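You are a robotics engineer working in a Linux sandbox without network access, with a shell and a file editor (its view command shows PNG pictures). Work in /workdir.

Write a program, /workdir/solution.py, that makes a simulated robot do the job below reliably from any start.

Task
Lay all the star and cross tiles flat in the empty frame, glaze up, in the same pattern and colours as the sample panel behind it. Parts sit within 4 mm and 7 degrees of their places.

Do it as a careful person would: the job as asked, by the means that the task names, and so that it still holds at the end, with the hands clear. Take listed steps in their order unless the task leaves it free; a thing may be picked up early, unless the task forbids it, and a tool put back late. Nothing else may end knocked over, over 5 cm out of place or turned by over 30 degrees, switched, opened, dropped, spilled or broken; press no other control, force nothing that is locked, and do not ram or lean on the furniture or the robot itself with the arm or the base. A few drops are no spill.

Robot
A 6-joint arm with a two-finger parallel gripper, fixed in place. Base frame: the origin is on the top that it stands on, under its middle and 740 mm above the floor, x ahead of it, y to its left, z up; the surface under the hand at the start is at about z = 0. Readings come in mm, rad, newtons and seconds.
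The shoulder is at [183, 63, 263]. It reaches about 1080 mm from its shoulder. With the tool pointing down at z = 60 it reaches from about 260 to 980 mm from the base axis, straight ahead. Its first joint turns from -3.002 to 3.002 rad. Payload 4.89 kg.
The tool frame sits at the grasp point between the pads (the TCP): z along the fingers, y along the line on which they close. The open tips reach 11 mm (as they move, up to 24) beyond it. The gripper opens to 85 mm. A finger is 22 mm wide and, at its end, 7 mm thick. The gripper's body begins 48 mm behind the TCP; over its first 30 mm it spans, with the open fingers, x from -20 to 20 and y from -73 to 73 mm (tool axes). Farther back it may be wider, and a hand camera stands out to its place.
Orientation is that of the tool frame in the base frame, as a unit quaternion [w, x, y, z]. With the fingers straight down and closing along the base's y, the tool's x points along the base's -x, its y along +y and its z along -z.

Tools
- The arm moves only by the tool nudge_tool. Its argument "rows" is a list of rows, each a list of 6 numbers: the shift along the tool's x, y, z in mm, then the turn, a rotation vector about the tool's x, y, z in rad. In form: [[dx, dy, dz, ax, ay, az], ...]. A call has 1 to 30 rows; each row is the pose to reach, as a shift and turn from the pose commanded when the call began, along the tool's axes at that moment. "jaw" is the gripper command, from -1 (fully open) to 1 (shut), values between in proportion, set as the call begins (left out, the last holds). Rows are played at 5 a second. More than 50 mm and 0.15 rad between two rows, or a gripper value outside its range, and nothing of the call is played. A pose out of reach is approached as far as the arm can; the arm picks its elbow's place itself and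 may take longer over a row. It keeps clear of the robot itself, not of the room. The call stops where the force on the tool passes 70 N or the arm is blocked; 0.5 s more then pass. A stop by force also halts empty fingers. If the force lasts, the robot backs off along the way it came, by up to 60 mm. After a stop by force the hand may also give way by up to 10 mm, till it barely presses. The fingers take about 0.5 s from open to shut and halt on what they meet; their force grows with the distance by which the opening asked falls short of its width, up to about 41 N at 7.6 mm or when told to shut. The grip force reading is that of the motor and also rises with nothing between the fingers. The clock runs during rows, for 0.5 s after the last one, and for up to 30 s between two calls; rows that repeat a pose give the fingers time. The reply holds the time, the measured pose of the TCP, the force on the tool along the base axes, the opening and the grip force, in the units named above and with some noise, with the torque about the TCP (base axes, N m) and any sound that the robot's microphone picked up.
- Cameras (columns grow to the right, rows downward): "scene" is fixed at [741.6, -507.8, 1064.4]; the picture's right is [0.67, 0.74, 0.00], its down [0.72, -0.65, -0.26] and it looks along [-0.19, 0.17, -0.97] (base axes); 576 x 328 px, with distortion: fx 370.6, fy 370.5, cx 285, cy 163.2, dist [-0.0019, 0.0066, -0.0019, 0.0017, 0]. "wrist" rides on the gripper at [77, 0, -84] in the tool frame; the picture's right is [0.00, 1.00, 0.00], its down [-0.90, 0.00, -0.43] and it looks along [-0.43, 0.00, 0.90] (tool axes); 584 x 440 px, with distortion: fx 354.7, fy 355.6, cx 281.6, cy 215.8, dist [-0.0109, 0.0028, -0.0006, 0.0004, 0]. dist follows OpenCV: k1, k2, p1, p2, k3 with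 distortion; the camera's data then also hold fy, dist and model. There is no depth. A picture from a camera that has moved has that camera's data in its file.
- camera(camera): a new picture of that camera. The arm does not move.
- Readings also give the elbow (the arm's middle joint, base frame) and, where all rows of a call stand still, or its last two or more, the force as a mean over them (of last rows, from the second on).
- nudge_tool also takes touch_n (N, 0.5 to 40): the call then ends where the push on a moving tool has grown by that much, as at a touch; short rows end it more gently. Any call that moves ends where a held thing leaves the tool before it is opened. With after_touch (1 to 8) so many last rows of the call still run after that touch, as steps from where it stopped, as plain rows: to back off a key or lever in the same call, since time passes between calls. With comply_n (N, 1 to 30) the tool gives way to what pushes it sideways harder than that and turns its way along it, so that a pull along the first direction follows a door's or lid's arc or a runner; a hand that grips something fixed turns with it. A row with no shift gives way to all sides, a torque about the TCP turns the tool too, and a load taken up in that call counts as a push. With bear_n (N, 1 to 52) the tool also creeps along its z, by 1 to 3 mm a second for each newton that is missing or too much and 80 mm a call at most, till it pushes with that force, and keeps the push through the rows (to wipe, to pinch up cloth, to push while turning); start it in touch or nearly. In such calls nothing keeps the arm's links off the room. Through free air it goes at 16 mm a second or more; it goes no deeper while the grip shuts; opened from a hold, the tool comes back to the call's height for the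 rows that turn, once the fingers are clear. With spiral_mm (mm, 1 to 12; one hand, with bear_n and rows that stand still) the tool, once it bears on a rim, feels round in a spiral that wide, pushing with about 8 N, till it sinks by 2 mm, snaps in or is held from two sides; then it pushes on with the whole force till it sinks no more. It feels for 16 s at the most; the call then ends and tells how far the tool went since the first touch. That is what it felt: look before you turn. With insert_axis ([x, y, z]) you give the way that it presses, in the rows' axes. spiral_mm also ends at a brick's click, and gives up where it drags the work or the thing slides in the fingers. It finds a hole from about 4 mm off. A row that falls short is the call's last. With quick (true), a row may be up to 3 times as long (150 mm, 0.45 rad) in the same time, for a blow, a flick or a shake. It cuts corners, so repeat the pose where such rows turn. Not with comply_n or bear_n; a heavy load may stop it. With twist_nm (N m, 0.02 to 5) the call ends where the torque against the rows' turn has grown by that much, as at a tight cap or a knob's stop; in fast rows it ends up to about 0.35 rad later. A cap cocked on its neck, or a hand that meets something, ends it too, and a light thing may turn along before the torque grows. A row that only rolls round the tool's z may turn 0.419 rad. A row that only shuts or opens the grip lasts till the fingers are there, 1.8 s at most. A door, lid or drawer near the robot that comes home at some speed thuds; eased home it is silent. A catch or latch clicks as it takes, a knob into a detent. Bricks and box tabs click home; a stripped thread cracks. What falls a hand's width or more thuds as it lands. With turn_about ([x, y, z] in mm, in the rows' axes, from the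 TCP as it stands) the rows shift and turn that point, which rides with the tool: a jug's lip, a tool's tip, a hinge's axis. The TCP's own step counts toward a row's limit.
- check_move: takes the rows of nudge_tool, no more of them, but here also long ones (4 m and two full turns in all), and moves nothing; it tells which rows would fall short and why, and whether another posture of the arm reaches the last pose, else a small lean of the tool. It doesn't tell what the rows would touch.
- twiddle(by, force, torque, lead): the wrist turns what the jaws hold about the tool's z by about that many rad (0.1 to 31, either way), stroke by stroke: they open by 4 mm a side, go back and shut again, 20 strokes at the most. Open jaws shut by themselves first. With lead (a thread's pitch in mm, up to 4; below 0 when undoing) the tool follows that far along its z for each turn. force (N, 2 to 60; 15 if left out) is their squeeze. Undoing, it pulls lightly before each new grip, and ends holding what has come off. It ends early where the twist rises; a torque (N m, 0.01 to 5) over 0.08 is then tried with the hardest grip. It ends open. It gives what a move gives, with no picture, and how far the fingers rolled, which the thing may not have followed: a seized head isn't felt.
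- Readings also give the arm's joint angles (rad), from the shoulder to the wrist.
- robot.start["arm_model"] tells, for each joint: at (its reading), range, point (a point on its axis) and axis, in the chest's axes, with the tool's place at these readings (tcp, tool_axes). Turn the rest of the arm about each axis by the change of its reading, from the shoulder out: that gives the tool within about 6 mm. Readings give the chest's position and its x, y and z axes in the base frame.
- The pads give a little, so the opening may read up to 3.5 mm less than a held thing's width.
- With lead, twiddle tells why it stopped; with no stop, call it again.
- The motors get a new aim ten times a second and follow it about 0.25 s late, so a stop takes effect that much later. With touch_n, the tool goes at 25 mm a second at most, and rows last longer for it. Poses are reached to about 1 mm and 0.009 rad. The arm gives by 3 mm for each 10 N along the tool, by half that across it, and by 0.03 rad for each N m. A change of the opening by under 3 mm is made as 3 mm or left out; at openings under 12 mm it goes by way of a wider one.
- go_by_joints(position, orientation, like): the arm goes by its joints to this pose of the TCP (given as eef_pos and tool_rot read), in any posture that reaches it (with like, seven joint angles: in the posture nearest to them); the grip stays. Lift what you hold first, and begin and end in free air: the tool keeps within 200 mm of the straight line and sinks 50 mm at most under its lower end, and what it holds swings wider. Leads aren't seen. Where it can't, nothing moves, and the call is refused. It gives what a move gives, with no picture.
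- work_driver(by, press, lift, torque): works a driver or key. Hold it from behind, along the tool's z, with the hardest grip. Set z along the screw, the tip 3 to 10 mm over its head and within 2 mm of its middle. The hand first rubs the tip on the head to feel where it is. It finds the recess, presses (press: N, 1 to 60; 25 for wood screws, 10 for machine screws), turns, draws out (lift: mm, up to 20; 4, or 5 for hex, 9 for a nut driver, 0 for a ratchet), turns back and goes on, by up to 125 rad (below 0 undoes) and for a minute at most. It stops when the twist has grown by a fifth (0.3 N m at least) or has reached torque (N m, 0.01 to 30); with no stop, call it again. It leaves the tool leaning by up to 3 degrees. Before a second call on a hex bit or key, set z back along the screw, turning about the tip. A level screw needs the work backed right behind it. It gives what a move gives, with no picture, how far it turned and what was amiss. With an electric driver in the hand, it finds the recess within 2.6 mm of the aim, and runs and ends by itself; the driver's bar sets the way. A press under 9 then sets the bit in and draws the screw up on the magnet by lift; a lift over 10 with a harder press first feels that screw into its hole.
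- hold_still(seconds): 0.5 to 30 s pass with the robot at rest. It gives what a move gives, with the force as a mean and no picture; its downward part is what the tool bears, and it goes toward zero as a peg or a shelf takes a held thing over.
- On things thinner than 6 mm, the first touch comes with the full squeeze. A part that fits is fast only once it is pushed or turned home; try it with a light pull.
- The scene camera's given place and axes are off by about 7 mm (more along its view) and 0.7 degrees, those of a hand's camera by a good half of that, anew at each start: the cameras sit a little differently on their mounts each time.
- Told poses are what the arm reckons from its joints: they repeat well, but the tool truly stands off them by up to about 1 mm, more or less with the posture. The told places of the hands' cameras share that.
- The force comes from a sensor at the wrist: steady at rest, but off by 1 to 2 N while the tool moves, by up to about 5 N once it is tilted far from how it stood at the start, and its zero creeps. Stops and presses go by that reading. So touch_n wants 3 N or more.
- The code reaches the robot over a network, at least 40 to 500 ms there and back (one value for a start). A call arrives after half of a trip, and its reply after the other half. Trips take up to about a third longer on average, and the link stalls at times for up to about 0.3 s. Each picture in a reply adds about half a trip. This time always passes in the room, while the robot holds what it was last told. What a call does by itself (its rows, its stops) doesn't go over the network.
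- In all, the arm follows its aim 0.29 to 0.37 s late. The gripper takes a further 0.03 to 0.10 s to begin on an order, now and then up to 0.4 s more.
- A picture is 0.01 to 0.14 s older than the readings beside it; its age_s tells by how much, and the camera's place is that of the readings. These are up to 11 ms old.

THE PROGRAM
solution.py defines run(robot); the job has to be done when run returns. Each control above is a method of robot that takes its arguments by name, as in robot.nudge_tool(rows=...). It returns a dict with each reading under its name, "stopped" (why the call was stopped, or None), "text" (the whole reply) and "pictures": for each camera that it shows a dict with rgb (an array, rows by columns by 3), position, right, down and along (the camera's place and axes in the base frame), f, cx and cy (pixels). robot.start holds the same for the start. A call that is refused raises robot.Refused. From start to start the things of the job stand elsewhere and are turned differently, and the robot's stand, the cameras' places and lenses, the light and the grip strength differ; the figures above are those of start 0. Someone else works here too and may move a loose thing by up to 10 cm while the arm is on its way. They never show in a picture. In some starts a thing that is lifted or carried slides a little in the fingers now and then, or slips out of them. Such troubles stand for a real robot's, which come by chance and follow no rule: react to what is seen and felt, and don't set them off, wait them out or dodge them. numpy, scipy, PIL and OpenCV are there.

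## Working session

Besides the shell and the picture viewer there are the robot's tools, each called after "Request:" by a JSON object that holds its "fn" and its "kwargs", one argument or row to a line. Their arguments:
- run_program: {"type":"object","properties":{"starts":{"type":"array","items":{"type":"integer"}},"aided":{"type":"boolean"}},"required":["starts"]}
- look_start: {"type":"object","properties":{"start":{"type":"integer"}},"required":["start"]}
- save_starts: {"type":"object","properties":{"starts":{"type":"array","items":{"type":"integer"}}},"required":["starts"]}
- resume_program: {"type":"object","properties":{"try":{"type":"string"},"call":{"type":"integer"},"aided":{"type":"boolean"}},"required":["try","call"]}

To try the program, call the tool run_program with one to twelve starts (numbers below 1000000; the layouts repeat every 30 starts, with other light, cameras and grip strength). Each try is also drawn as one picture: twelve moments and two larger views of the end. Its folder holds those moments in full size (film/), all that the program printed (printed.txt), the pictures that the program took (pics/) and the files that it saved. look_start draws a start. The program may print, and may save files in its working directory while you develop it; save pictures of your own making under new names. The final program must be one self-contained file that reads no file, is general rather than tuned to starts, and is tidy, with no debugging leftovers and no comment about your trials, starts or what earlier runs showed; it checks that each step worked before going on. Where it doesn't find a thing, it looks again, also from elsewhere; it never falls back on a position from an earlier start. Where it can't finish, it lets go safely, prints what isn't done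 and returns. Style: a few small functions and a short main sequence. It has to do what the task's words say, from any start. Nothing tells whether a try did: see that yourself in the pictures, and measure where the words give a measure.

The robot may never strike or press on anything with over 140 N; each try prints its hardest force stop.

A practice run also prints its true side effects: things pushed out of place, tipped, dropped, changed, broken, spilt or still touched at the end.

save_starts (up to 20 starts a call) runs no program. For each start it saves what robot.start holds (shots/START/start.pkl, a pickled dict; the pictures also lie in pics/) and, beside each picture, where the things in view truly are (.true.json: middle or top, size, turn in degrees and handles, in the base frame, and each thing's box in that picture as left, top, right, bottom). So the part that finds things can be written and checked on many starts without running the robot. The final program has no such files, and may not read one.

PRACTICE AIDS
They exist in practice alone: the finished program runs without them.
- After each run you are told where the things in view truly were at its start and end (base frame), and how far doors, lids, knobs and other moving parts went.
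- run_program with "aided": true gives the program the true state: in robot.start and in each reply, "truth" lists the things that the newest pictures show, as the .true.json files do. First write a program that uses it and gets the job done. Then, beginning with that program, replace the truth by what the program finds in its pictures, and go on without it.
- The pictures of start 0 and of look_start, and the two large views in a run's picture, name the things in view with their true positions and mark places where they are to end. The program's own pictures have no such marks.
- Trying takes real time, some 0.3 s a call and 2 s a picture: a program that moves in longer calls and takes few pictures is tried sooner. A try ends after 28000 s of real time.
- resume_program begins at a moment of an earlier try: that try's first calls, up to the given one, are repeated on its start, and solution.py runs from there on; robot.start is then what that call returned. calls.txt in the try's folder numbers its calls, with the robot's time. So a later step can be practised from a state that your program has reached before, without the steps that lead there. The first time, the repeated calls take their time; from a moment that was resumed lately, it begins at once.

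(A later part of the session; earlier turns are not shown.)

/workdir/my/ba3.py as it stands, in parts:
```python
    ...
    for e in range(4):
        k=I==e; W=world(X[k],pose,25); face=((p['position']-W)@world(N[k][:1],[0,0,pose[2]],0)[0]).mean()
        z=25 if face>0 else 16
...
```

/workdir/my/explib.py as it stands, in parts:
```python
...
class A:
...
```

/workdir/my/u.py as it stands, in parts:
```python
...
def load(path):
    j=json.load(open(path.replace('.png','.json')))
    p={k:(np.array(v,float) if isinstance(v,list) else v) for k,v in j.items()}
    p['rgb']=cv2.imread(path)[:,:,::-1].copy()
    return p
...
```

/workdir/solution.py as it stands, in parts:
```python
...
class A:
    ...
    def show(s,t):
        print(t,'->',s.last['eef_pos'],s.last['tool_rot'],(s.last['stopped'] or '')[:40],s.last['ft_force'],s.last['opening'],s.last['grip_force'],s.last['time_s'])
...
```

View /workdir/my/m2.png

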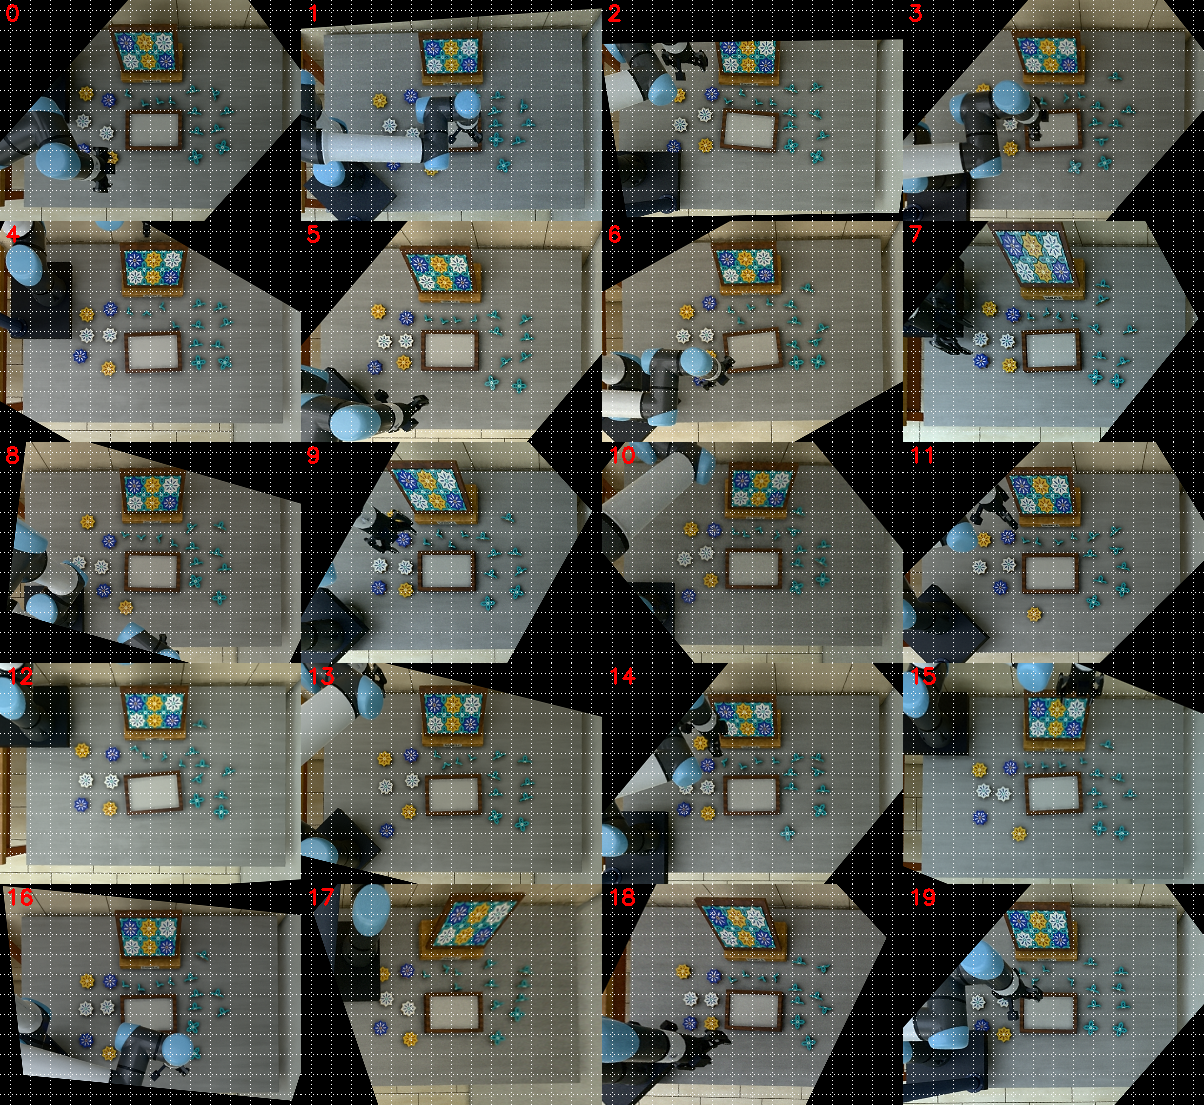

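```bash
mkdir -p /workdir/src; cd /workdir/src; cat > p1_things.py <<'E'
"""Lay star and cross tiles into a frame, copying the sample panel behind it.

Lengths are in mm, angles in rad, poses are 4x4 matrices in the base frame.
A tile's origin is the middle of its painted rosette, on the glaze.  The frame's
origin is on the table under its middle, with y pointing at the sample.
"""
from collections import Counter, namedtuple
from functools import lru_cache

import cv2
import numpy as np
from numpy.linalg import inv, norm
from scipy.ndimage import gaussian_filter1d
from scipy.optimize import least_squares
from scipy.spatial.transform import Rotation

DEG = np.pi / 180


# ---------------------------------------------------------------- geometry

def pose(position=(0, 0, 0), turn=(0, 0, 0)):
    T = np.eye(4)
    T[:3, :3] = Rotation.from_rotvec(turn).as_matrix()
    T[:3, 3] = position
    return T


def level(x=0.0, y=0.0, z=0.0, yaw=0.0):
    return pose((x, y, z), (0, 0, yaw))


def raised(T, dz):
    return level(z=dz) @ T


def apply(T, points):
    return np.asarray(points, float) @ T[:3, :3].T + T[:3, 3]


def heading(T):
    return np.arctan2(T[1, 0], T[0, 0])


def slope(T):
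    return np.arccos(min(1.0, abs(T[2, 2])))


def difference(A, B):
    """Shift and turn that lead from A to B, in the axes of A."""
    D = inv(A) @ B
    return np.r_[D[:3, 3], Rotation.from_matrix(D[:3, :3]).as_rotvec()]


def spread(A, B):
    return norm(A[:2, 3] - B[:2, 3])


def turned(points, angle):
    c, s = np.cos(angle), np.sin(angle)
    return np.asarray(points, float) @ np.array([[c, s], [-s, c]])


def rectangle(half_x, half_y):
    return np.array([[-1, -1], [1, -1], [1, 1], [-1, 1]]) * [half_x, half_y]


def distance_outside(polygon, points):
    """Signed distance of points in the plane from a polygon."""
    contour = np.float32(polygon)
    return np.array([-cv2.pointPolygonTest(contour, (float(p[0]), float(p[1])), True) for p in points])


# ---------------------------------------------------------------- the things of the job

PITCH, THICK = 80.0, 14.0                # pattern pitch, tile thickness
TIP, SHOULDER, WAIST = 38.6, 27.9, 10.7  # a cross's arm: length, straight part, half width
FLOOR, RIM = 16.0, 25.0                  # heights of the frame's bed and rim
LAID = FLOOR + THICK
INSIDE, OUTSIDE = rectangle(120.4, 80.4), rectangle(138.5, 98.5)

STARS = ("blue", "white", "yellow")
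CROSSES = ("corner", "edge", "cross")
STAR = np.vstack([turned([[29.5 if k % 2 else TIP, 0]], k * np.pi / 8) for k in range(16)])
ARM = [[SHOULDER, -WAIST], [TIP, 0], [SHOULDER, WAIST], [WAIST, WAIST]]
CROSS = np.vstack([turned(ARM, k * np.pi / 2) for k in range(4)])
OUTLINE = {"cross": CROSS,
           "edge": np.vstack([[[1 - TIP, 1], [TIP - 1, 1]], CROSS[2:9]]),
           "corner": np.vstack([[[1, 1], [TIP - 1, 1]], CROSS[2:5], [[1, TIP - 1]]]),
           **{kind: STAR for kind in STARS}}
SYMMETRY = {"cross": 4, "edge": 1, "corner": 1, **{kind: 8 for kind in STARS}}
STAR_PETAL = [[8.5, 0], [18.3, -3.1], [23.2, -2.3], [28.2, 0], [23.2, 2.3], [18.3, 3.1]]
CROSS_PETAL = [[8.7, 0], [18.3, -4.4], [23.0, -3.2], [27.8, 0], [23.0, 3.2], [18.3, 4.4]]

# Colours as multiples of the table's grey.
GREY, CREAM, CLAY = (1.0, 1.0, 1.0), (1.65, 1.62, 1.5), (0.8, 0.55, 0.25)
WOOD, BED, TEAL = (0.65, 0.32, 0.14), (1.35, 1.35, 1.3), (0.15, 1.15, 1.2)
GLAZE = {"blue": (0.15, 0.3, 1.25), "white": CREAM, "yellow": (1.6, 1.2, 0.12),
         **{kind: TEAL for kind in CROSSES}}
PETAL = {"blue": CREAM, "white": (0.15, 0.4, 1.05), "yellow": (0.9, 0.2, 0.1),
         **{kind: (0.05, 0.3, 0.55) for kind in CROSSES}}
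# Mixes of red, green and blue that fall off sharply across a thing's outline.
WOODEN = (1.0, -0.3, -0.7)
CONTRAST = {"blue": (-0.5, -0.5, 1.0), "white": (0.0, 0.4, 0.6), "yellow": (0.6, 0.4, -0.7),
            **{kind: (-1.0, 0.5, 0.5) for kind in CROSSES}}

Tile = namedtuple("Tile", "kind pose")
Edges = namedtuple("Edges", "points normals mixes")

STAR_PLACES = [level(x * PITCH, y * PITCH) for y in (-0.5, 0.5) for x in (-1, 0, 1)]
CROSS_PLACES = [Tile(kind, level(x * PITCH, y * PITCH, 0, quarter * np.pi / 2)) for kind, x, y, quarter in [
    ("corner", -1.5, -1, 0), ("corner", 1.5, -1, 1), ("corner", 1.5, 1, 2), ("corner", -1.5, 1, 3),
    ("edge", -0.5, -1, 0), ("edge", 0.5, -1, 0), ("edge", 1.5, 0, 1),
    ("edge", 0.5, 1, 2), ("edge", -0.5, 1, 2), ("edge", -1.5, 0, 3),
    ("cross", -0.5, 0, 0), ("cross", 0.5, 0, 0)]]


def petals(kind):
    count, petal = (8, STAR_PETAL) if kind in STARS else (4, CROSS_PETAL)
    return [turned(petal, 2 * np.pi * k / count) for k in range(count)]


def outline_of(tile):
    return apply(tile.pose, np.c_[OUTLINE[tile.kind], np.zeros(len(OUTLINE[tile.kind]))])


def middle_of(tile):
    return outline_of(tile).mean(0)


def polygon_edges(polygon, mix, step=2.5, margin=2.0, z=0.0):
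    """Points along a polygon's sides with their outward normals."""
    points, normals = [], []
    for a, b in zip(polygon, np.roll(polygon, -1, 0)):
        length = norm(b - a)
        along = (b - a) / length
        for s in np.linspace(margin, length - margin, max(1, round(length / step) - 1)):
            points.append([*(a + s * along), z])
            normals.append([along[1], -along[0], 0])
    return Edges(np.array(points), np.array(normals), np.tile(mix, (len(points), 1)))


def joined(parts):
    return Edges(*(np.vstack(field) for field in zip(*parts)))


@lru_cache(None)
def tile_edges(kind):
    outline = polygon_edges(OUTLINE[kind], CONTRAST[kind])
    if kind in STARS:
        mix = np.sign(sum(PETAL[kind]) - sum(GLAZE[kind])) * np.array([0.3, 0.4, 0.0])
        return joined([outline] + [polygon_edges(p, mix, 3.0, 2.5) for p in petals(kind)])
    glazed = np.all([distance_outside(p, outline.points) > 0.5 for p in petals(kind)], 0)
    glazed &= norm(outline.points, axis=1) > 8.5
    return Edges(*(field[glazed] for field in outline))


@lru_cache(None)
def panel_edges():
    return joined([Edges(apply(T, e.points), e.normals @ T[:3, :3].T, e.mixes)
                   for T, e in ((place.pose, tile_edges(place.kind)) for place in CROSS_PLACES)])


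def frame_edges(eye, empty):
    """Where the frame's wood meets table or bed, seen from eye (in the frame's axes)."""
    outer = polygon_edges(OUTSIDE, WOODEN, 4, 5, RIM)
    outer.points[((eye - outer.points) * outer.normals).sum(1) > 0, 2] = 0
    if not empty:
        return outer
    inner = polygon_edges(INSIDE[::-1], WOODEN, 4, 5, RIM)
    inner.points[((eye - inner.points) * inner.normals).sum(1) > 0, 2] = FLOOR
    return joined([outer, inner])


def drawing(layers, half, scale, yaw=0.0):
    """A plan of (polygon, colour) layers, half mm to each side, at scale mm a pixel."""
    size, fine = 2 * int(half / scale) + 1, 4
    canvas = np.zeros((size * fine, size * fine, 3), np.float32)
    for polygon, colour in layers:
        corners = turned(polygon, yaw) * fine / scale + (size * fine - 1) / 2
        cv2.fillPoly(canvas, [np.int32(np.round(corners * 16))], colour, shift=4)
    return cv2.resize(canvas, (size, size), interpolation=cv2.INTER_AREA)


def stencil(outline, layers, ground, border, scale, yaw):
    """How a thing looks from above, and the mask of it and a border round it."""
    half = norm(outline, axis=1).max() + border + scale
    cover = drawing([(outline, GREY)], half, scale, yaw)
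    look = cover * drawing(layers, half, scale, yaw) + (1 - cover) * np.float32(ground)
    width = 2 * round(border / scale) + 1
    mask = cv2.dilate(np.uint8(cover[..., 0] > 0.5), cv2.getStructuringElement(cv2.MORPH_ELLIPSE, (width, width)))
    return look, np.float32(mask)


@lru_cache(None)
def tile_stencil(kind, scale, yaw):
    circle = np.vstack([turned([[1, 0]], a) for a in np.arange(16) * np.pi / 8])
    layers = [(rectangle(50, 50), GLAZE[kind]), (7 * circle, CREAM), (3.2 * circle, GLAZE[kind])]
    layers += [(p, PETAL[kind]) for p in petals(kind)]
    return stencil(OUTLINE[kind], layers, (0.75, 0.7, 0.6), 4, scale, yaw)


@lru_cache(None)
def frame_stencil(scale, yaw):
    return stencil(OUTSIDE, [(2 * OUTSIDE, WOOD), (INSIDE, BED)], GREY, 15, scale, yaw)


E
cat > p2_vision.py <<'E'
# ---------------------------------------------------------------- seeing

class View:
    """A picture with its camera; mount is the camera's offset from its told pose."""

    def __init__(self, picture, mount=np.eye(4), hand=()):
        self.picture = picture
        self.told = np.eye(4)
        self.told[:3, :3] = Rotation.from_matrix(np.c_[picture["right"], picture["down"], picture["along"]]).as_matrix()
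        self.told[:3, 3] = picture["position"]
        self.mount = mount
        rgb = np.float32(picture["rgb"])
        self.clear = np.zeros(rgb.shape[:2], np.uint8)
        self.clear[3:-3, 3:-3] = 1
        for part in hand:
            self.hide(part)
        self.rgb = rgb / self.grey(rgb[self.clear > 0][::7])

    @staticmethod
    def grey(colours):
        """The prevailing neutral colour, which is the table's."""
        colours = colours[colours.min(1) > 0.7 * colours.max(1)]
        if len(colours) < 50:
            return np.float32([110, 110, 110])
        return np.maximum(np.median(colours, 0), 10)

    @property
    def eye(self):
        return (self.told @ self.mount)[:3, 3]

    def project(self, points):
        p = self.picture
        local = apply(inv(self.told @ self.mount), points)
        x, y = (np.clip(local[..., k] / np.maximum(local[..., 2], 1.0), -3, 3) for k in (0, 1))
        k1, k2, p1, p2, k3 = p.get("dist", np.zeros(5))
        r = np.minimum(x * x + y * y, 2.0)
        radial = 1 + r * (k1 + r * (k2 + r * k3))
        u = x * radial + 2 * p1 * x * y + p2 * (r + 2 * x * x)
        v = y * radial + p1 * (r + 2 * y * y) + 2 * p2 * x * y
        return np.stack([p["cx"] + p["f"] * u, p["cy"] + p.get("fy", p["f"]) * v], -1)

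    def hide(self, corners):
        """Leave out what a convex body covers."""
        cv2.fillConvexPoly(self.clear, cv2.convexHull(np.int32(np.round(self.project(corners)))), 0)

    def sample(self, pixels):
        """Colours at an array of pixel places, and whether they can be seen."""
        pixels = np.float32(pixels)
        return (cv2.remap(self.rgb, pixels, None, cv2.INTER_LINEAR),
                cv2.remap(self.clear, pixels, None, cv2.INTER_NEAREST) > 0)

    def shows(self, points):
        return self.sample(self.project(points)[None])[1][0]

    def plan(self, plane, half, scale):
        """The picture as seen square-on to a plane, half mm to each side of its origin."""
        steps = np.arange(-2 * int(half / scale) - 1, 2 * int(half / scale) + 1) * scale / 2 + scale / 4
        x, y = np.meshgrid(steps, steps)
        colours, seen = self.sample(self.project(apply(plane, np.dstack([x, y, 0 * x]))))
        colours[~seen] = GREY
        return cv2.resize(colours, None, fx=0.5, fy=0.5, interpolation=cv2.INTER_AREA), seen[::2, ::2]


def hues(colours, lightness):
    """Two colour differences and a share of the lightness."""
    mix = [[0.7, -0.7, 0], [0.4, 0.4, -0.8], [lightness] * 3]
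    return cv2.transform(colours, np.float32(mix))


def likeness(plan, look, mask, lightness=0.25):
    """Normalised correlation of a stencil with each place of a plan."""
    def slide(image, kernel):
        return cv2.filter2D(image, -1, kernel, borderType=cv2.BORDER_REPLICATE)

    plan, look, area = hues(plan, lightness), hues(look, lightness), mask.sum()
    look = (look - look[mask > 0].mean(0)) * mask[..., None]
    product = sum(slide(plan[..., k], look[..., k]) for k in range(3))
    variance = slide((plan ** 2).sum(2), mask) - (slide(plan, mask) ** 2).sum(2) / area
    energy = (look ** 2).sum()
    return product / np.sqrt(energy * np.maximum(variance, 0.1 * energy))


def matches(plan, stencils, scale, least):
    """Yields (score, pose in the plan) of the peaks of likeness, best first; stencils go by yaw."""
    yaws = list(stencils)
    scores = np.array([likeness(plan, *stencils[yaw]) for yaw in yaws])
    best = scores.max(0)
    rows, columns = np.nonzero((best > least) & (best == cv2.dilate(best, np.ones((11, 11)))))
    for row, column in sorted(zip(rows, columns), key=lambda at: -best[at]):
        x, y = (np.array([column, row]) - len(plan) // 2) * scale
        yield best[row, column], level(x, y, 0, yaws[scores[:, row, column].argmax()])


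def trace(view, edges, T, reach):
    """Looks up to reach mm across a model's edges for the picture's own.

    Returns the model's edges that were found, their pixels and directions, and how many are in view.
    """
    at = view.project(apply(T, edges.points))
    along = view.project(apply(T, edges.points + np.cross([0, 0, 1], edges.normals))) - at
    outward = view.project(apply(T, edges.points + edges.normals)) - at
    across = along[:, ::-1] * [1, -1] / np.maximum(norm(along, axis=1, keepdims=True), 1e-9)
    across *= np.sign((across * outward).sum(1, keepdims=True))
    width = np.clip(reach * np.median(norm(along, axis=1)), 2.5, 40)
    offsets = np.arange(-width, width + 0.1, 0.25)
    colours, seen = view.sample(at[:, None] + offsets[:, None] * across[:, None])
    fall = -4 * gaussian_filter1d((colours * edges.mixes[:, None]).sum(2), 3, axis=1, order=1, mode="nearest")
    peak = (fall * (1 - 0.4 * abs(offsets) / width) * seen).argmax(1).clip(1, len(offsets) - 2)
    before, top, after = (fall[np.arange(len(at)), peak + k] for k in (-1, 0, 1))
    seen = seen[:, len(offsets) // 2 - 8:len(offsets) // 2 + 8].all(1)
    found = seen & (top > before) & (top >= after) & (top > 0.03)
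    offset = offsets[peak] + 0.125 * (before - after) / np.minimum(before - 2 * top + after, -1e-9)
    pixels = at + offset[:, None] * across
    return Edges(*(field[found] for field in edges)), pixels[found], across[found], seen.sum()


def misses(view, traced, T, swell=0.0):
    """Pixels by which a model at pose T lies off the edges that were traced."""
    edges, pixels, across, _ = traced
    return ((view.project(apply(T, edges.points + swell * edges.normals)) - pixels) * across).sum(1)


def robust_solve(residuals, sigmas, spread_px, start):
    """Least squares that shrugs off outliers, with a pull of 1 / sigma on each unknown."""
    x = start.copy()
    steps = np.diag(1e-3 * sigmas)
    for _ in range(4):
        r = residuals(x)
        J = np.array([(residuals(x + step) - r) / 1e-3 for step in steps]).T
        weighted = J.T / (1 + (r / spread_px) ** 2)
        x = x - sigmas * np.linalg.solve(weighted @ J + np.eye(len(x)), weighted @ r + x / sigmas)
    return x


# How far a thing may be from where it was expected: shifts, turns, and swell of its outline by blur.
FLAT = np.array([10, 10, 1e-3, 1e-5, 1e-5, 0.2, 0.2])
FREE = np.array([10, 10, 10, 0.2, 0.2, 0.2, 0.2])


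def fit(views, edges_for, T, sigmas, reaches):
    """Moves a model onto its edges in the views.  Returns the pose and the share of edges that agree."""
    x = np.zeros(7)
    for reach in reaches:
        traces = [trace(view, edges_for(view), T @ pose(x[:3], x[3:6]), reach) for view in views]

        def residuals(x):
            moved = T @ pose(x[:3], x[3:6])
            return np.concatenate([misses(v, t, moved, x[6]) for v, t in zip(views, traces)])

        x = robust_solve(residuals, sigmas, 0.5 * reach, x)
    in_view = max(sum(t[3] for t in traces), 15)
    return T @ pose(x[:3], x[3:6]), (abs(residuals(x)) < 0.8).sum() / in_view


def fit_tile(views, tile, sigmas, reaches=(5, 3, 2, 1, 1)):
    T, quality = fit(views, lambda view: tile_edges(tile.kind), tile.pose, sigmas, reaches)
    return Tile(tile.kind, T), quality


def fit_frame(views, frame, empty, reaches=(8, 4, 2, 1, 1), sigmas=FLAT):
    return fit(views, lambda view: frame_edges(apply(inv(frame), view.eye), empty), frame, sigmas, reaches)


def spot_frame(view):
    """(score, pose) of what looks most like the empty frame."""
    plan, _ = view.plan(level(z=RIM), 1000, 6)
    stencils = {yaw: frame_stencil(6, yaw) for yaw in np.arange(0, 180, 5) * DEG}
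    return next(matches(plan, stencils, 6, 0.2), (0.0, None))


def spot_tiles(view, centre, half, height=THICK, kinds=STARS + CROSSES, least=0.62):
    """Rough poses of the tiles whose glaze lies at about this height, the surest first."""
    plane, scale = level(*centre[:2], height), 2
    plan, _ = view.plan(plane, half, scale)
    found = []
    for kind in kinds:
        yaws = np.arange(0, 360 / SYMMETRY[kind], 9) * DEG
        stencils = {yaw: tile_stencil(kind, scale, yaw) for yaw in yaws}
        found += [(score, Tile(kind, plane @ T)) for score, T in matches(plan, stencils, scale, least)]
    return sorted(found, key=lambda item: -item[0])


def calibrate(views, frame):
    """The camera's offset on its mount and the frame's pose, from views of the empty frame."""
    sigmas, x = np.r_[[10.0] * 3, [0.03] * 3, 30, 30, 0.2, 0.3], np.zeros(10)

    def arrange(x):
        for view in views:
            view.mount = pose(x[:3], x[3:6])
        return frame @ level(x[6], x[7], 0, x[8])

    def residuals(x):
        T = arrange(x)
        return np.concatenate([misses(v, t, T, x[9]) for v, t in zip(views, traces)])

    for reach in (14, 10, 6, 3, 1, 1):
        T = arrange(x)
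        traces = [trace(view, frame_edges(apply(inv(T), view.eye), True), T, reach) for view in views]
        x = robust_solve(residuals, sigmas, 0.5 * reach, x)
    quality = (abs(residuals(x)) < 0.8).sum() / max(sum(t[3] for t in traces), 100)
    return pose(x[:3], x[3:6]), arrange(x), quality


E
cat > /workdir/my/t1.py <<'E'
import pickle,json,time,sys
exec(open('/workdir/src/p1_things.py').read()+open('/workdir/src/p2_vision.py').read())
np.set_printoptions(suppress=True,precision=2,linewidth=160)
for i in range(20):
    d=pickle.load(open(f'/workdir/shots/{i}/start.pkl','rb'))
    t=json.load(open(f'/workdir/shots/{i}/pics/000_scene.true.json'))['things']
    f=[x for x in t if 'frame' in x['name']][0]
    out=[]
    for c in ('scene','wrist'):
        t0=time.time(); s,T=spot_frame(View(d['pictures'][c]))
        out.append((c,round(float(s),2),None if T is None else (round(norm(T[:2,3]-f['centre'][:2])),round((heading(T)/DEG-f['yaw']+90)%180-90)),round(time.time()-t0,2)))
    print(i,out)
L=pickle.load(open('/workdir/runs/004_start0/log.pkl','rb'))
for idx in ([6,7,8,9,10,11],[6,7,9,10],[6,9,10],[6,7,9,10,15,17]):
    vs=[View(L[k][1],hand=()) for k in idx]
    for v in vs: v.clear[272:,:175]=0; v.clear[272:,392:]=0
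    m,T,q=calibrate(vs,level(548,-228,0,.03)); print(difference(np.eye(4),m)*[1,1,1,1e3,1e3,1e3],T[:3,3],heading(T),q)
for k in (6,7,9,11,0,13,17,19):
    v=View(L[k][1],m); v.clear[272:,:175]=0; v.clear[272:,392:]=0
    t0=time.time(); c=v.eye+v.told[:3,2]*v.eye[2]
    r=spot_tiles(v,c,min(330,v.eye[2]*1.2)); print(k,time.time()-t0)
    for s,t in r:
        t2,q=fit_tile([v],t,FLAT); t3,q3=fit_tile([v],t2,FREE)
        if s>.7: print('   ',t.kind,round(float(s),2),t2.pose[:2,3],round(heading(t2.pose)/DEG,1),round(q,2),'free',t3.pose[:3,3],round(slope(t3.pose)/DEG,1),round(q3,2))
E
python3 /workdir/my/t1.py
```

```text
0 [('scene', 0.85, (23, 0), 1.97), ('wrist', 0.74, (13, 0), 2.23)]
1 [('scene', 0.49, (280, -1), 2.17), ('wrist', 0.79, (4, -1), 2.2)]
2 [('scene', 0.86, (17, -1), 2.26), ('wrist', 0.46, (614, 4), 2.21)]
3 [('scene', 0.62, (9, 1), 2.22), ('wrist', 0.74, (1, 1), 2.36)]
4 [('scene', 0.87, (15, 3), 2.32), ('wrist', 0.41, (475, -27), 2.28)]
5 [('scene', 0.88, (4, 0), 2.35), ('wrist', 0.41, (494, -65), 2.34)]
6 [('scene', 0.83, (9, -1), 2.31), ('wrist', 0.64, (5, -1), 2.38)]
7 [('scene', 0.84, (5, 2), 2.44), ('wrist', 0.69, (4, 2), 2.46)]
8 [('scene', 0.84, (8, 1), 2.46), ('wrist', 0.44, (594, -24), 2.48)]
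9 [('scene', 0.85, (9, 0), 2.43), ('wrist', 0.8, (4, 0), 2.43)]
10 [('scene', 0.89, (13, 0), 2.36), ('wrist', 0.38, (647, 45), 2.48)]
11 [('scene', 0.89, (14, 0), 2.39), ('wrist', 0.68, (9, 0), 2.34)]
12 [('scene', 0.89, (16, 0), 2.36), ('wrist', 0.75, (20, 0), 2.54)]
13 [('scene', 0.89, (18, -2), 2.38), ('wrist', 0.82, (7, -2), 2.47)]
14 [('scene', 0.84, (16, -1), 2.42), ('wrist', 0.77, (4, -1), 2.42)]
15 [('scene', 0.89, (7, 2), 2.36), ('wrist', 0.79, (8, 2), 2.53)]
16 [('scene', 0.6, (10, -1), 2.4), ('wrist', 0.68, (10, -1), 2.45)]
17 [('scene', 0.87, (9, 0), 2.46), ('wrist', 0.38, (830, 40), 2.4)]
18 [('scene', 0.84, (24, 1), 2.41), ('wrist', 0.42, (460, -64), 2.44)]
19 [('scene', 0.78, (14, 1), 2.4), ('wrist', 0.84, (4, 1), 2.33)]
[ -0.89  -2.92  -9.7  -10.19   5.18   0.64] [ 541.5  -232.65    0.  ] 0.0039026022672332987 0.1706312900274474
[ -0.71  -3.09  -9.69 -10.26   4.45   2.35] [ 541.51 -232.75    0.  ] 0.0017741490811058775 0.1827956989247312
[ -0.79  -3.26  -9.79 -11.     4.55   2.31] [ 541.51 -232.77    0.  ] 0.001791305088221238 0.2061328790459966
[-1.85 -2.42 -9.56 -8.26  7.66  3.63] [ 541.51 -232.7     0.  ] 0.0020561331741838283 0.15418781725888325
6 5.160517454147339
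    edge 0.9 [ 750.18 -250.91] -10.1 0.44 free [ 748.74 -250.33   15.46] 0.4 0.44
    corner 0.77 [ 749.66 -251.39] 78.9 0.29 free [ 749.72 -250.38   14.03] 1.8 0.68
7 4.9919703006744385
    corner 0.87 [612.45 -98.4 ] -6.5 0.68 free [612.46 -98.2   13.85] 0.7 0.68
    corner 0.84 [ 483.19 -114.59] 11.8 0.5 free [ 483.2  -114.69   13.98] 0.6 0.5
    corner 0.81 [ 556.63 -104.09] 14.0 0.39 free [ 556.42 -104.09   14.4 ] 0.8 0.61
    white 0.78 [ 305.44 -246.19] 17.3 0.54 free [ 303.79 -246.27   12.58] 0.4 0.53
9 4.919784307479858
    corner 0.9 [612.62 -98.49] -6.7 0.64 free [612.35 -98.76  14.45] 0.4 0.68
    edge 0.89 [ 749.4  -251.02] -10.1 0.44 free [ 749.71 -250.94   14.01] 0.9 0.58
    edge 0.86 [ 855.51 -237.41] 17.9 0.2 free [ 855.59 -237.45   13.96] 0.7 0.3
    corner 0.85 [ 556.91 -104.13] 13.6 0.54 free [ 555.96 -104.53   15.03] 1.5 0.71
    corner 0.84 [ 483.36 -114.74] 11.8 0.64 free [ 483.65 -115.3    14.73] 1.5 0.71
    corner 0.79 [ 902.79 -152.64] 99.9 0.43 free [ 902.31 -151.46   14.82] 3.2 0.36
    edge 0.79 [ 740.53 -154.32] -4.9 0.69 free [ 740.15 -154.48   14.39] 0.2 0.69
    corner 0.75 [ 749.23 -250.78] 80.1 0.43 free [ 749.06 -250.5    14.75] 2.1 0.32
    corner 0.74 [ 855.69 -236.9 ] 108.9 0.36 free [ 854.96 -236.59   14.4 ] 3.3 0.32
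    corner 0.74 [ 738.71 -156.62] 81.3 0.21 free [ 738.83 -156.59   13.92] 1.4 0.29
    cross 0.73 [ 877.87 -316.91] 73.0 0.38 free [ 877.92 -316.63   14.01] 0.6 0.45
11 4.815792560577393
    edge 0.88 [ 749.5  -250.92] -10.1 0.56 free [ 749.43 -250.95   14.  ] 0.2 0.6
    corner 0.83 [ 483.4  -114.75] 11.4 0.54 free [ 483.83 -114.88   13.77] 0.7 0.5
    corner 0.83 [ 557.14 -104.48] 13.8 0.43 free [ 557.58 -105.49   14.36] 1.4 0.46
    corner 0.77 [612.79 -98.69] -7.2 0.47 free [613.02 -98.76  14.  ] 0.5 0.47
    corner 0.76 [ 750.01 -251.  ] 80.1 0.54 free [ 749.7  -250.99   13.98] 1.0 0.43
    white 0.76 [ 305.31 -246.34] 17.4 0.47 free [ 304.46 -246.24   12.92] 0.2 0.51
    cross 0.71 [ 746.52 -365.05] 14.2 0.54 free [ 746.95 -365.3    13.29] 0.6 0.74
0 1.050938367843628
    yellow 0.84 [ 329.4 -373.2] 34.1 0.25 free [ 329.87 -373.12   13.34] 0.6 0.36
13 1.1213083267211914
    corner 0.75 [ 740.99 -153.57] 85.2 0.61 free [ 741.58 -153.56   12.68] 0.3 0.5
    edge 0.74 [ 741.01 -153.57] -4.8 0.4 free [ 740.95 -153.57   13.55] 1.0 0.52
17 1.2770054340362549
    cross 0.79 [ 747.7  -364.78] 14.0 0.45 free [ 747.83 -364.38   13.2 ] 0.4 0.31
19 4.896754264831543
    corner 0.91 [612.39 -98.69] -5.9 0.54 free [612.44 -99.22  14.25] 1.4 0.64
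    edge 0.88 [734.02 -46.79] 8.4 0.42 free [733.88 -46.67  14.1 ] 0.6 0.42
    corner 0.87 [ 482.85 -114.88] 12.2 0.54 free [ 483.06 -114.87   14.32] 1.1 0.36
    corner 0.85 [392.13 -59.25] -17.9 0.29 free [392.64 -59.41  13.39] 1.4 0.64
    corner 0.82 [ 556.42 -104.2 ] 13.9 0.54 free [ 556.5  -104.93   14.28] 1.0 0.61
    corner 0.75 [734.69 -46.2 ] 98.2 0.25 free [734.77 -46.03  13.6 ] 3.1 0.5
```

```bash
cd /workdir/src; python3 - <<'E'
s=open('p2_vision.py').read()
a=s.index('def hues('); b=s.index('def trace(')
s=s[:a]+'''def matches(plan, stencils, mixes, scale, least):
    """Yields (score, pose in the plan) where a stencil correlates with a plan, best first.

    The stencils go by yaw; both sides are compared in the given mixes of red, green and blue.
    """
    size = (fft.next_fast_len(len(plan) + len(stencils[0][0]) // 2, True),) * 2

    def tints(colours):
        return np.maximum(colours @ np.float32(mixes).T, 0).transpose(2, 0, 1)

    def slide(spectrum, kernel):
        full = fft.irfft2(spectrum * fft.rfft2(kernel[..., ::-1, ::-1], size), size)
        window = slice(kernel.shape[-1] // 2, kernel.shape[-1] // 2 + len(plan))
        return full[..., window, window]

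    image = tints(plan)
    sums = fft.rfft2(np.concatenate([image, (image ** 2).sum(0, keepdims=True)]), size)
    scores = []
    for look, mask in stencils.values():
        look = tints(look)
        look = (look - look[:, mask > 0].mean(1)[:, None, None]) * mask
        energy, local = (look ** 2).sum(), slide(sums, mask)
        variance = local[-1] - (local[:-1] ** 2).sum(0) / mask.sum()
        scores.append(slide(sums[:-1], look).sum(0) / np.sqrt(energy * np.maximum(variance, 0.08 * energy)))
    best, yaws = np.max(scores, 0), np.array(list(stencils))[np.argmax(scores, 0)]
    rows, columns = np.nonzero((best > least) & (best == cv2.dilate(best, np.ones((11, 11)))))
    for row, column in sorted(zip(rows, columns), key=lambda at: -best[at]):
        x, y = (np.array([column, row]) - len(plan) // 2) * scale
        yield best[row, column], level(x, y, 0, yaws[row, column])


'''+s[b:]
s=s.replace('''    peak = (fall * (1 - 0.4 * abs(offsets) / width) * seen).argmax(1).clip(1, len(offsets) - 2)
''','''    crest = (fall > np.roll(fall, 1, 1)) & (fall >= np.roll(fall, -1, 1)) & seen
    peak = (fall * crest * (1 - 0.4 * abs(offsets) / width))[:, 1:-1].argmax(1) + 1
''')
s=s.replace("found = seen & (top > before) & (top >= after) & (top > 0.03)","found = seen & crest[np.arange(len(at)), peak] & (top > 0.03)")
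s=s.replace("next(matches(plan, stencils, 6, 0.2)","next(matches(plan, stencils, [WOODEN, (0.15, 0.15, 0.15)], 6, 0.2)")
s=s.replace("        found += [(score, Tile(kind, plane @ T)) for score, T in matches(plan, stencils, scale, least)]",
"""        mix = CONTRAST["blue" if kind == "white" else kind]
        found += [(score, Tile(kind, plane @ T)) for score, T in matches(plan, stencils, [mix], scale, least)]""")
open('p2_vision.py','w').write(s)
s=open('p1_things.py').read()
s=s.replace("from scipy.ndimage","from scipy import fft\nfrom scipy.ndimage").replace("from scipy.optimize import least_squares\n","")
open('p1_things.py','w').write(s)
E
sed -i 's/if s>.7: print/if s>.6: print/; s/for k in (6,7,9,11,0,13,17,19)/for k in (7,9,0,13,17)/' ../my/t1.py; python3 /workdir/my/t1.py
```

```text
0 [('scene', 0.85, (23, 0), 0.36), ('wrist', 0.73, (13, 0), 0.29)]
1 [('scene', 0.41, (797, 44), 0.24), ('wrist', 0.8, (4, -1), 0.22)]
2 [('scene', 0.87, (17, -1), 0.22), ('wrist', 0.4, (64, 89), 0.22)]
3 [('scene', 0.66, (5, 1), 0.22), ('wrist', 0.72, (7, 1), 0.23)]
4 [('scene', 0.86, (15, 3), 0.23), ('wrist', 0.4, (454, -22), 0.24)]
5 [('scene', 0.86, (3, 0), 0.22), ('wrist', 0.41, (776, -45), 0.22)]
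6 [('scene', 0.82, (5, -1), 0.22), ('wrist', 0.63, (5, -1), 0.23)]
7 [('scene', 0.84, (5, 2), 0.26), ('wrist', 0.68, (4, 2), 0.23)]
8 [('scene', 0.85, (8, 1), 0.25), ('wrist', 0.37, (1528, 1), 0.28)]
9 [('scene', 0.86, (13, 0), 0.24), ('wrist', 0.79, (3, 0), 0.2)]
10 [('scene', 0.88, (13, 0), 0.24), ('wrist', 0.37, (1569, 0), 0.25)]
11 [('scene', 0.9, (14, 0), 0.29), ('wrist', 0.63, (9, 0), 0.26)]
12 [('scene', 0.86, (16, 0), 0.26), ('wrist', 0.68, (14, 0), 0.24)]
13 [('scene', 0.9, (18, -2), 0.23), ('wrist', 0.8, (1, -2), 0.23)]
14 [('scene', 0.83, (15, -1), 0.25), ('wrist', 0.78, (5, -1), 0.25)]
15 [('scene', 0.89, (7, 2), 0.23), ('wrist', 0.74, (5, 2), 0.24)]
16 [('scene', 0.68, (10, -1), 0.25), ('wrist', 0.65, (10, -1), 0.24)]
17 [('scene', 0.88, (9, 0), 0.25), ('wrist', 0.37, (1557, 0), 0.29)]
18 [('scene', 0.84, (24, 1), 0.25), ('wrist', 0.38, (677, -44), 0.24)]
19 [('scene', 0.77, (20, 1), 0.22), ('wrist', 0.84, (4, 1), 0.23)]
[ -1.24  -2.95  -9.55 -10.28   6.17   1.5 ] [ 541.52 -232.65    0.  ] 0.003294366156071 0.9579139981701739
[  0.17  -3.23  -9.59 -10.7   -0.84  15.24] [ 541.51 -232.69    0.  ] -0.012272444392388105 0.9838709677419355
[ -0.91  -3.42  -9.67 -11.39   4.14   6.56] [ 541.54 -232.72    0.  ] -0.0022711551229586706 0.9863713798977853
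[-1.96 -2.9  -9.52 -9.69  8.31  1.96] [ 541.49 -232.7     0.  ] 0.003432890155342055 0.9524111675126904
7 0.5069987773895264
    corner 0.95 [612.16 -98.37] -6.5 1.0 free [612.19 -98.49  14.49] 0.7 1.0
    corner 0.93 [ 483.23 -114.87] 12.2 1.0 free [ 482.92 -114.46   13.75] 1.7 1.0
    corner 0.89 [ 556.25 -104.07] 13.8 1.0 free [ 556.5  -104.76   15.92] 1.4 1.0
    white 0.81 [ 305.31 -246.59] 17.3 1.0 free [ 303.65 -246.67   12.55] 0.0 1.0
    yellow 0.7 [ 305.23 -246.62] 17.3 1.0 free [ 303.93 -246.68   12.87] 0.3 1.0
    corner 0.66 [ 176.38 -187.46] -46.8 0.46 free [ 176.01 -186.69   14.7 ] 3.2 0.43
9 0.3877592086791992
    corner 0.95 [612.3  -98.41] -6.6 1.0 free [610.92 -99.53  16.33] 0.3 1.0
    edge 0.94 [ 854.95 -237.32] 17.3 1.0 free [ 853.35 -237.41   15.18] 0.9 0.98
    edge 0.93 [ 749.38 -250.49] -10.0 1.0 free [ 749.11 -250.55   14.34] 0.9 1.0
    corner 0.89 [ 483.18 -115.  ] 12.0 1.0 free [ 483.16 -115.86   15.97] 1.2 1.0
    corner 0.89 [ 556.51 -104.22] 13.9 1.0 free [ 555.52 -105.58   17.02] 0.9 1.0
    corner 0.85 [ 902.16 -152.06] 100.3 0.89 free [ 902.08 -151.46   13.95] 2.0 0.82
    edge 0.83 [ 740.43 -153.93] -4.8 1.0 free [ 740.38 -153.96   14.01] 0.5 1.0
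    corner 0.81 [ 854.64 -237.53] 107.1 0.86 free [ 853.65 -236.55   15.14] 2.9 0.86
    corner 0.81 [ 740.21 -154.03] 85.0 0.89 free [ 740.7  -153.78   13.08] 1.2 0.89
    corner 0.8 [ 749.1  -250.48] 80.0 0.89 free [ 749.89 -250.39   13.04] 0.9 0.86
    edge 0.76 [ 877.93 -315.93] 74.3 0.84 free [ 878.46 -315.92   13.65] 0.3 0.86
    cross 0.72 [ 878.26 -315.93] 74.4 1.0 free [ 878.01 -315.83   14.28] 0.9 1.0
    corner 0.71 [ 877.82 -315.83] 164.3 0.71 free [ 877.07 -316.56   14.  ] 3.3 0.71
0 0.08792901039123535
    yellow 0.88 [ 328.62 -373.16] 34.2 0.8 free [ 328.77 -373.17   13.79] 0.2 0.81
13 0.09249043464660645
    corner 0.82 [ 740.48 -153.59] 85.3 0.86 free [ 741.8  -153.6    12.12] 1.1 0.86
    edge 0.77 [ 740.65 -153.58] -4.8 0.98 free [ 740.81 -153.61   13.49] 0.8 1.0
    corner 0.72 [734.76 -45.83] 99.6 1.0 free [734.38 -46.04  13.51] 3.3 1.0
17 0.09626555442810059
    cross 0.83 [ 747.66 -365.03] 14.1 1.0 free [ 747.9  -364.47   12.91] 0.3 1.0
    edge 0.73 [ 747.62 -365.02] -165.9 0.84 free [ 747.93 -364.46   12.96] 0.8 0.84
    corner 0.66 [ 747.47 -364.9 ] -76.0 0.71 free [ 748.32 -364.08   12.31] 1.2 0.75
```

```bash
cd /workdir/src; python3 - <<'E'
s=open('p1_things.py').read()
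s=s.replace('''    glazed = np.all([distance_outside(p, outline.points) > 0.5 for p in petals(kind)], 0)
    glazed &= norm(outline.points, axis=1) > 8.5
    return Edges(*(field[glazed] for field in outline))
''','''    radius = norm(outline.points, axis=1)
    on_cream = (radius < 8.5) | ((abs(radius - 18.3) < 2.5) & (abs(outline.points[:, :2]).min(1) < 2))
    return Edges(*(field[~on_cream] for field in outline))
''')
open('p1_things.py','w').write(s)
s=open('p2_vision.py').read()
s=s.replace('''    def __init__(self, picture, mount=np.eye(4), hand=()):
        self.picture = picture
        self.told = np.eye(4)
        self.told[:3, :3] = Rotation.from_matrix(np.c_[picture["right"], picture["down"], picture["along"]]).as_matrix()
        self.told[:3, 3] = picture["position"]
        self.mount = mount
''','''    def __init__(self, picture, mount=np.eye(4), hand=()):
        self.picture, self.told, self.mount = picture, told_pose(picture), mount
''')
s=s.replace('''class View:''','''def told_pose(picture):
    axes = np.c_[picture["right"], picture["down"], picture["along"]]
    return pose(picture["position"], Rotation.from_matrix(axes).as_rotvec())


class View:''')
s=s.replace('''    in_view = max(sum(t[3] for t in traces), 15)
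    return T @ pose(x[:3], x[3:6]), (abs(residuals(x)) < 0.8).sum() / in_view
''','''    slack = max(0.8, 0.7 * views[0].picture["f"] / norm(views[0].eye - T[:3, 3]))
    return T @ pose(x[:3], x[3:6]), (abs(residuals(x)) < slack).sum() / max(sum(t[3] for t in traces), 15)
''')
s+='''def glaze_of(view, T):
    """Which colour the star at pose T has."""
    spots = np.vstack([turned([[17, 0, ], [21, 0]], (k + 0.5) * np.pi / 4) for k in range(8)])
    colours, seen = view.sample(view.project(apply(T, np.c_[spots, np.zeros(16)]))[None])
    if seen.sum() < 6:
        return None
    red, green, blue = np.median(colours[seen], 0)
    return "blue" if blue > 1.3 * red else "yellow" if red > 1.4 * blue else "white"


def in_full_view(view, tile, share=0.95):
    edges = tile_edges(tile.kind)
    return view.shows(apply(tile.pose, edges.points + 5 * edges.normals)).mean() >= share


def spot_panel(view, guess):
    """The sample panel's pose, found near a guess, or None."""
    plan, _ = view.plan(guess, 260, 3)
    stencils = {yaw: panel_stencil(3, yaw) for yaw in np.arange(-9, 10, 3) * DEG}
    for _, offset in matches(plan, stencils, [CONTRAST["cross"]], 3, 0.3):
        panel, quality = fit([view], lambda _: panel_edges(), guess @ offset, 3 * FREE, (9, 7, 5, 3, 2, 1, 1))
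        if quality > 0.6:
            return panel
    return None


'''
open('p2_vision.py','w').write(s)
s=open('p1_things.py').read()
s+='''@lru_cache(None)
def panel_stencil(scale, yaw):
    layers = [(outline_of(place)[:, :2], TEAL) for place in CROSS_PLACES]
    return stencil(INSIDE, layers, GREY, 15, scale, yaw)


'''
open('p1_things.py','w').write(s)
E
cat > p3_arm.py <<'E'
# ---------------------------------------------------------------- the arm

SHOULDER_AXIS = np.array([60.0, 0.0, 263.0])
UPPER_ARM, FOREARM, WRIST_OFFSET, WRIST_LINK, HAND = 425.0, 392.0, 134.0, 100.0, 242.0
SPAN, ROLL_LIMIT = (150.0, 800.0), 2.88    # shoulder to wrist; last joint
OWN_BODY = [((-125, -245, 60), (152, 115, 102)), ((-10, -70, 0), (130, 70, 330))]
OPEN = 85.0


class Stuck(Exception):
    """The job can't go on."""


def hand_pose(yaw, tilt=0.0):
    """Fingers down, camera looking along yaw; a positive tilt turns the fingers toward the camera's side."""
    return level(yaw=yaw) @ pose(turn=(0, np.pi + tilt, 0))


def tip_reach(opening):
    """How far the fingertips stand beyond the TCP."""
    return np.interp(opening, [21, 34, 43, 55, 68, 77, 85], [24.1, 23.2, 22.1, 19.7, 16.7, 13.9, 11.0])


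def finger_points(opening):
    """Points on the lower ends of the fingers, in the tool's axes."""
    profile = [(0, 0), (7.5, 0), (0, 10), (10, 10), (0, 20), (15, 20)]
    return np.array([[x, side * (opening / 2 + out), tip_reach(opening) - up]
                     for side in (-1, 1) for x in (-11, -4, 4, 11) for out, up in profile])


def hand_bodies(opening):
    """Convex bodies that cover the hand in the wrist picture, in the tool's axes."""
    y, z = opening / 2, tip_reach(opening)
    pad = [(12, y - 0.5, z + 0.5), (12, y + 9, z + 0.5), (12, y - 0.5, z - 40), (14, y + 17, z - 20)]
    links = [(15, y + 2, z - 32), (17, y + 20, z - 22), (20, 0, -58), (20, y / 2 + 55, -45)]
    return [[(front * x, side * y, z) for x, y, z in body for front in (-1, 1)]
            for body in (pad, links) for side in (-1, 1)]


def wrist_axes(positions, fingers):
    """For tool positions and finger directions: the wrist, the shoulder's axis and the wrist link's."""
    wrist = positions - HAND * fingers
    x, y = (wrist - SHOULDER_AXIS)[:, :2].T
    swing = np.arctan2(y, x) - np.arcsin(np.minimum(WRIST_OFFSET / np.hypot(x, y), 1))
    side = np.c_[-np.sin(swing), np.cos(swing), 0 * swing]
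    link = np.cross(fingers, side)
    return wrist, side, link / norm(link, axis=1, keepdims=True)


def roll_of(tools):
    """The last joint's angle at these tool poses."""
    link = wrist_axes(tools[:, :3, 3], tools[:, :3, 2])[2]
    return np.arctan2((link * tools[:, :3, 0]).sum(1) * 0 + (link * tools[:, :3, 1]).sum(1),
                      -(link * tools[:, :3, 0]).sum(1))


def arm_balls(tools):
    """Balls that cover arm and hand at these tool poses, and how far the joints are from their ends."""
    wrist, side, link = wrist_axes(tools[:, :3, 3], tools[:, :3, 2])
    ahead, up = np.cross(side, [0, 0, 1]), np.array([0, 0, 1])
    far_end = wrist - WRIST_LINK * link - WRIST_OFFSET * side
    out, high = ((far_end - SHOULDER_AXIS) * ahead).sum(1), far_end[:, 2] - SHOULDER_AXIS[2]
    span = np.hypot(out, high)
    lean = np.arctan2(out, high) - np.arccos(np.clip(
        (UPPER_ARM ** 2 + span ** 2 - FOREARM ** 2) / (2 * UPPER_ARM * span), -1, 1))
    elbow = SHOULDER_AXIS + UPPER_ARM * (np.sin(lean)[:, None] * ahead + np.cos(lean)[:, None] * up)

    def on_tool(*point):
        return tools[:, :3, :3] @ point + tools[:, :3, 3]

    rods = [((SHOULDER_AXIS + elbow) / 2 + 138 * side, elbow + 138 * side, 55, 5),
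            (elbow + 20 * side, elbow + 147 * side, 58, 3), (elbow + 7 * side, far_end + 7 * side, 42, 10),
            (far_end - 13 * side, far_end + 134 * side, 44, 5), (wrist - 110 * link, wrist + 10 * link, 44, 4),
            (on_tool(0, 0, -HAND - 20), on_tool(0, 0, -95), 43, 5), (on_tool(50, 0, -100), on_tool(80, 0, -95), 26, 2),
            (on_tool(0, -50, -55), on_tool(0, 50, -55), 25, 4), (on_tool(0, -40, -10), on_tool(0, 40, -10), 16, 4)]
    centres = np.stack([a + s * (b - a) for a, b, _, n in rods for s in np.linspace(0, 1, n)], 1)
    radii = np.array([radius for _, _, radius, n in rods for _ in range(n)])
    spare = np.min([span - SPAN[0], SPAN[1] - span, out - 60, 300 * (ROLL_LIMIT - abs(roll_of(tools))),
                    300 * (np.cos(0.9) - np.sin(0.2) - abs((tools[:, :3, 2] * side).sum(1))) + 100], 0)
    return centres, radii, spare


def box_gap(points, low, high):
    beyond = np.maximum(np.subtract(low, points), points - np.array(high))
    return norm(np.maximum(beyond, 0), axis=-1) + np.minimum(beyond.max(-1), 0)


def clearance(tools, panels):
    """The room that the arm has at each tool pose; below zero where it has none or can't reach.

    The sample leans on a stand, and the table ends at a wall behind that.
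    """
    tools = np.asarray(tools)
    centres, radii, spare = arm_balls(tools)
    gaps = [box_gap(centres, *box) - radii for box in OWN_BODY]
    gaps.append(np.where(np.arange(len(radii)) < len(radii) - 8, centres[..., 2] - radii - 15, np.inf))
    for panel in panels:
        on_table = apply(inv(level(*panel[:2, 3], 0, heading(panel))), centres)
        gaps += [box_gap(apply(inv(panel), centres), (-140, -100, -30), (140, 100, 0)) - radii,
                 box_gap(on_table, (-152, -72, 0), (152, 115, 28)) - radii,
                 box_gap(on_table, (-140, 20, 0), (140, 115, 160)) - radii,
                 190 - on_table[..., 1] - radii]
    return np.minimum(np.min(gaps, (0, 2)), np.where(spare > 0, 15 + spare, spare))


def path(start, goal, step):
    """Evenly spaced tool poses along a straight line, rolling the way the last joint allows."""
    ends = np.array([start, goal])
    rolls = roll_of(ends)

    def at(s):
        def blend(pair):
            return np.outer(1 - s, pair[0]) + np.outer(s, pair[1])

        position, z, roll = blend(ends[:, :3, 3]), blend(ends[:, :3, 2]), blend(rolls)
        z /= norm(z, axis=1, keepdims=True)
        link = wrist_axes(position, z)[2]
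        x = -np.cos(roll) * link - np.sin(roll) * np.cross(z, link)
        tools = np.tile(np.eye(4), (len(s), 1, 1))
        tools[:, :3] = np.stack([x, np.cross(z, x), z, position], 2)
        return tools

    fine = np.linspace(0, 1, 41)
    tools = at(fine)
    turns = Rotation.from_matrix(tools[:, :3, :3])
    effort = np.maximum(norm(np.diff(tools[:, :3, 3], axis=0), axis=1) / step,
                        (turns[:-1].inv() * turns[1:]).magnitude() / 0.13)
    effort = np.r_[0, np.cumsum(effort + 1e-9)]
    return list(at(np.interp(np.linspace(0, effort[-1], int(effort[-1]) + 2)[1:], effort, fine)))


class Arm:
    """Moves the hand and takes its pictures."""

    def __init__(self, robot):
        self.robot, self.mount, self.panels, self.hub = robot, np.eye(4), [], None
        self.read(robot.start)
        self.camera = inv(self.tool) @ told_pose(robot.start["pictures"]["wrist"])

    def read(self, reply):
        self.tool = pose(reply["eef_pos"], Rotation.from_quat(np.roll(reply["tool_rot"], -1)).as_rotvec())
        self.opening, self.stopped = reply["opening"], reply["stopped"]

    def look(self):
        picture = self.robot.camera(camera="wrist")["pictures"]["wrist"]
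        self.tool = told_pose(picture) @ inv(self.camera)
        return View(picture, self.mount, [apply(self.tool, body) for body in hand_bodies(self.opening)])

    def rows(self, tools):
        return [difference(self.tool, tool).tolist() for tool in tools]

    def follow(self, tools, opening=None, **options):
        """Plays tool poses; False where the robot stopped on the way."""
        if opening is not None:
            options["jaw"] = float(np.clip(1 - 2 * opening / OPEN, -1, 1))
        while tools:
            part = 30 if len(tools) <= 30 and all(norm(row[3:]) < 2.8 for row in self.rows(tools)) else 20
            if norm(self.rows(tools[:1])[0][:3]) > 49 or norm(self.rows(tools[:1])[0][3:]) > 0.148:
                tools = path(self.tool, tools[0], 40) + tools[1:]
            self.read(self.robot.nudge_tool(rows=self.rows(tools[:part]), **options))
            if self.stopped:
                return False
            tools = tools[part:]
        return True

    def route(self, goal, height):
        """The shortest clear way to a pose that crosses the table with the TCP at this height or above."""
        def up(T, z):
            return raised(T, max(0, z - T[2, 3]))

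        ways = []
        for z in (height, height + 50, 260):
            a, b = up(self.tool, z), up(goal, z)
            ways.append([a, b, goal])
            if self.hub is not None:
                for T in (a, b):
                    middle = level(*self.hub[:2], max(z, min(a[2, 3], b[2, 3]))) @ hand_pose(heading(T) + np.pi)
                    ways.append([a, middle, b, goal])
        wanted = min(25, *clearance([self.tool, goal], self.panels)) - 3
        best = None
        for way in ways:
            stops = [self.tool] + way
            tools = [T for a, b in zip(stops, stops[1:]) if norm(difference(a, b)) > 1e-6 for T in path(a, b, 42)]
            room = clearance(tools or [goal], self.panels).min()
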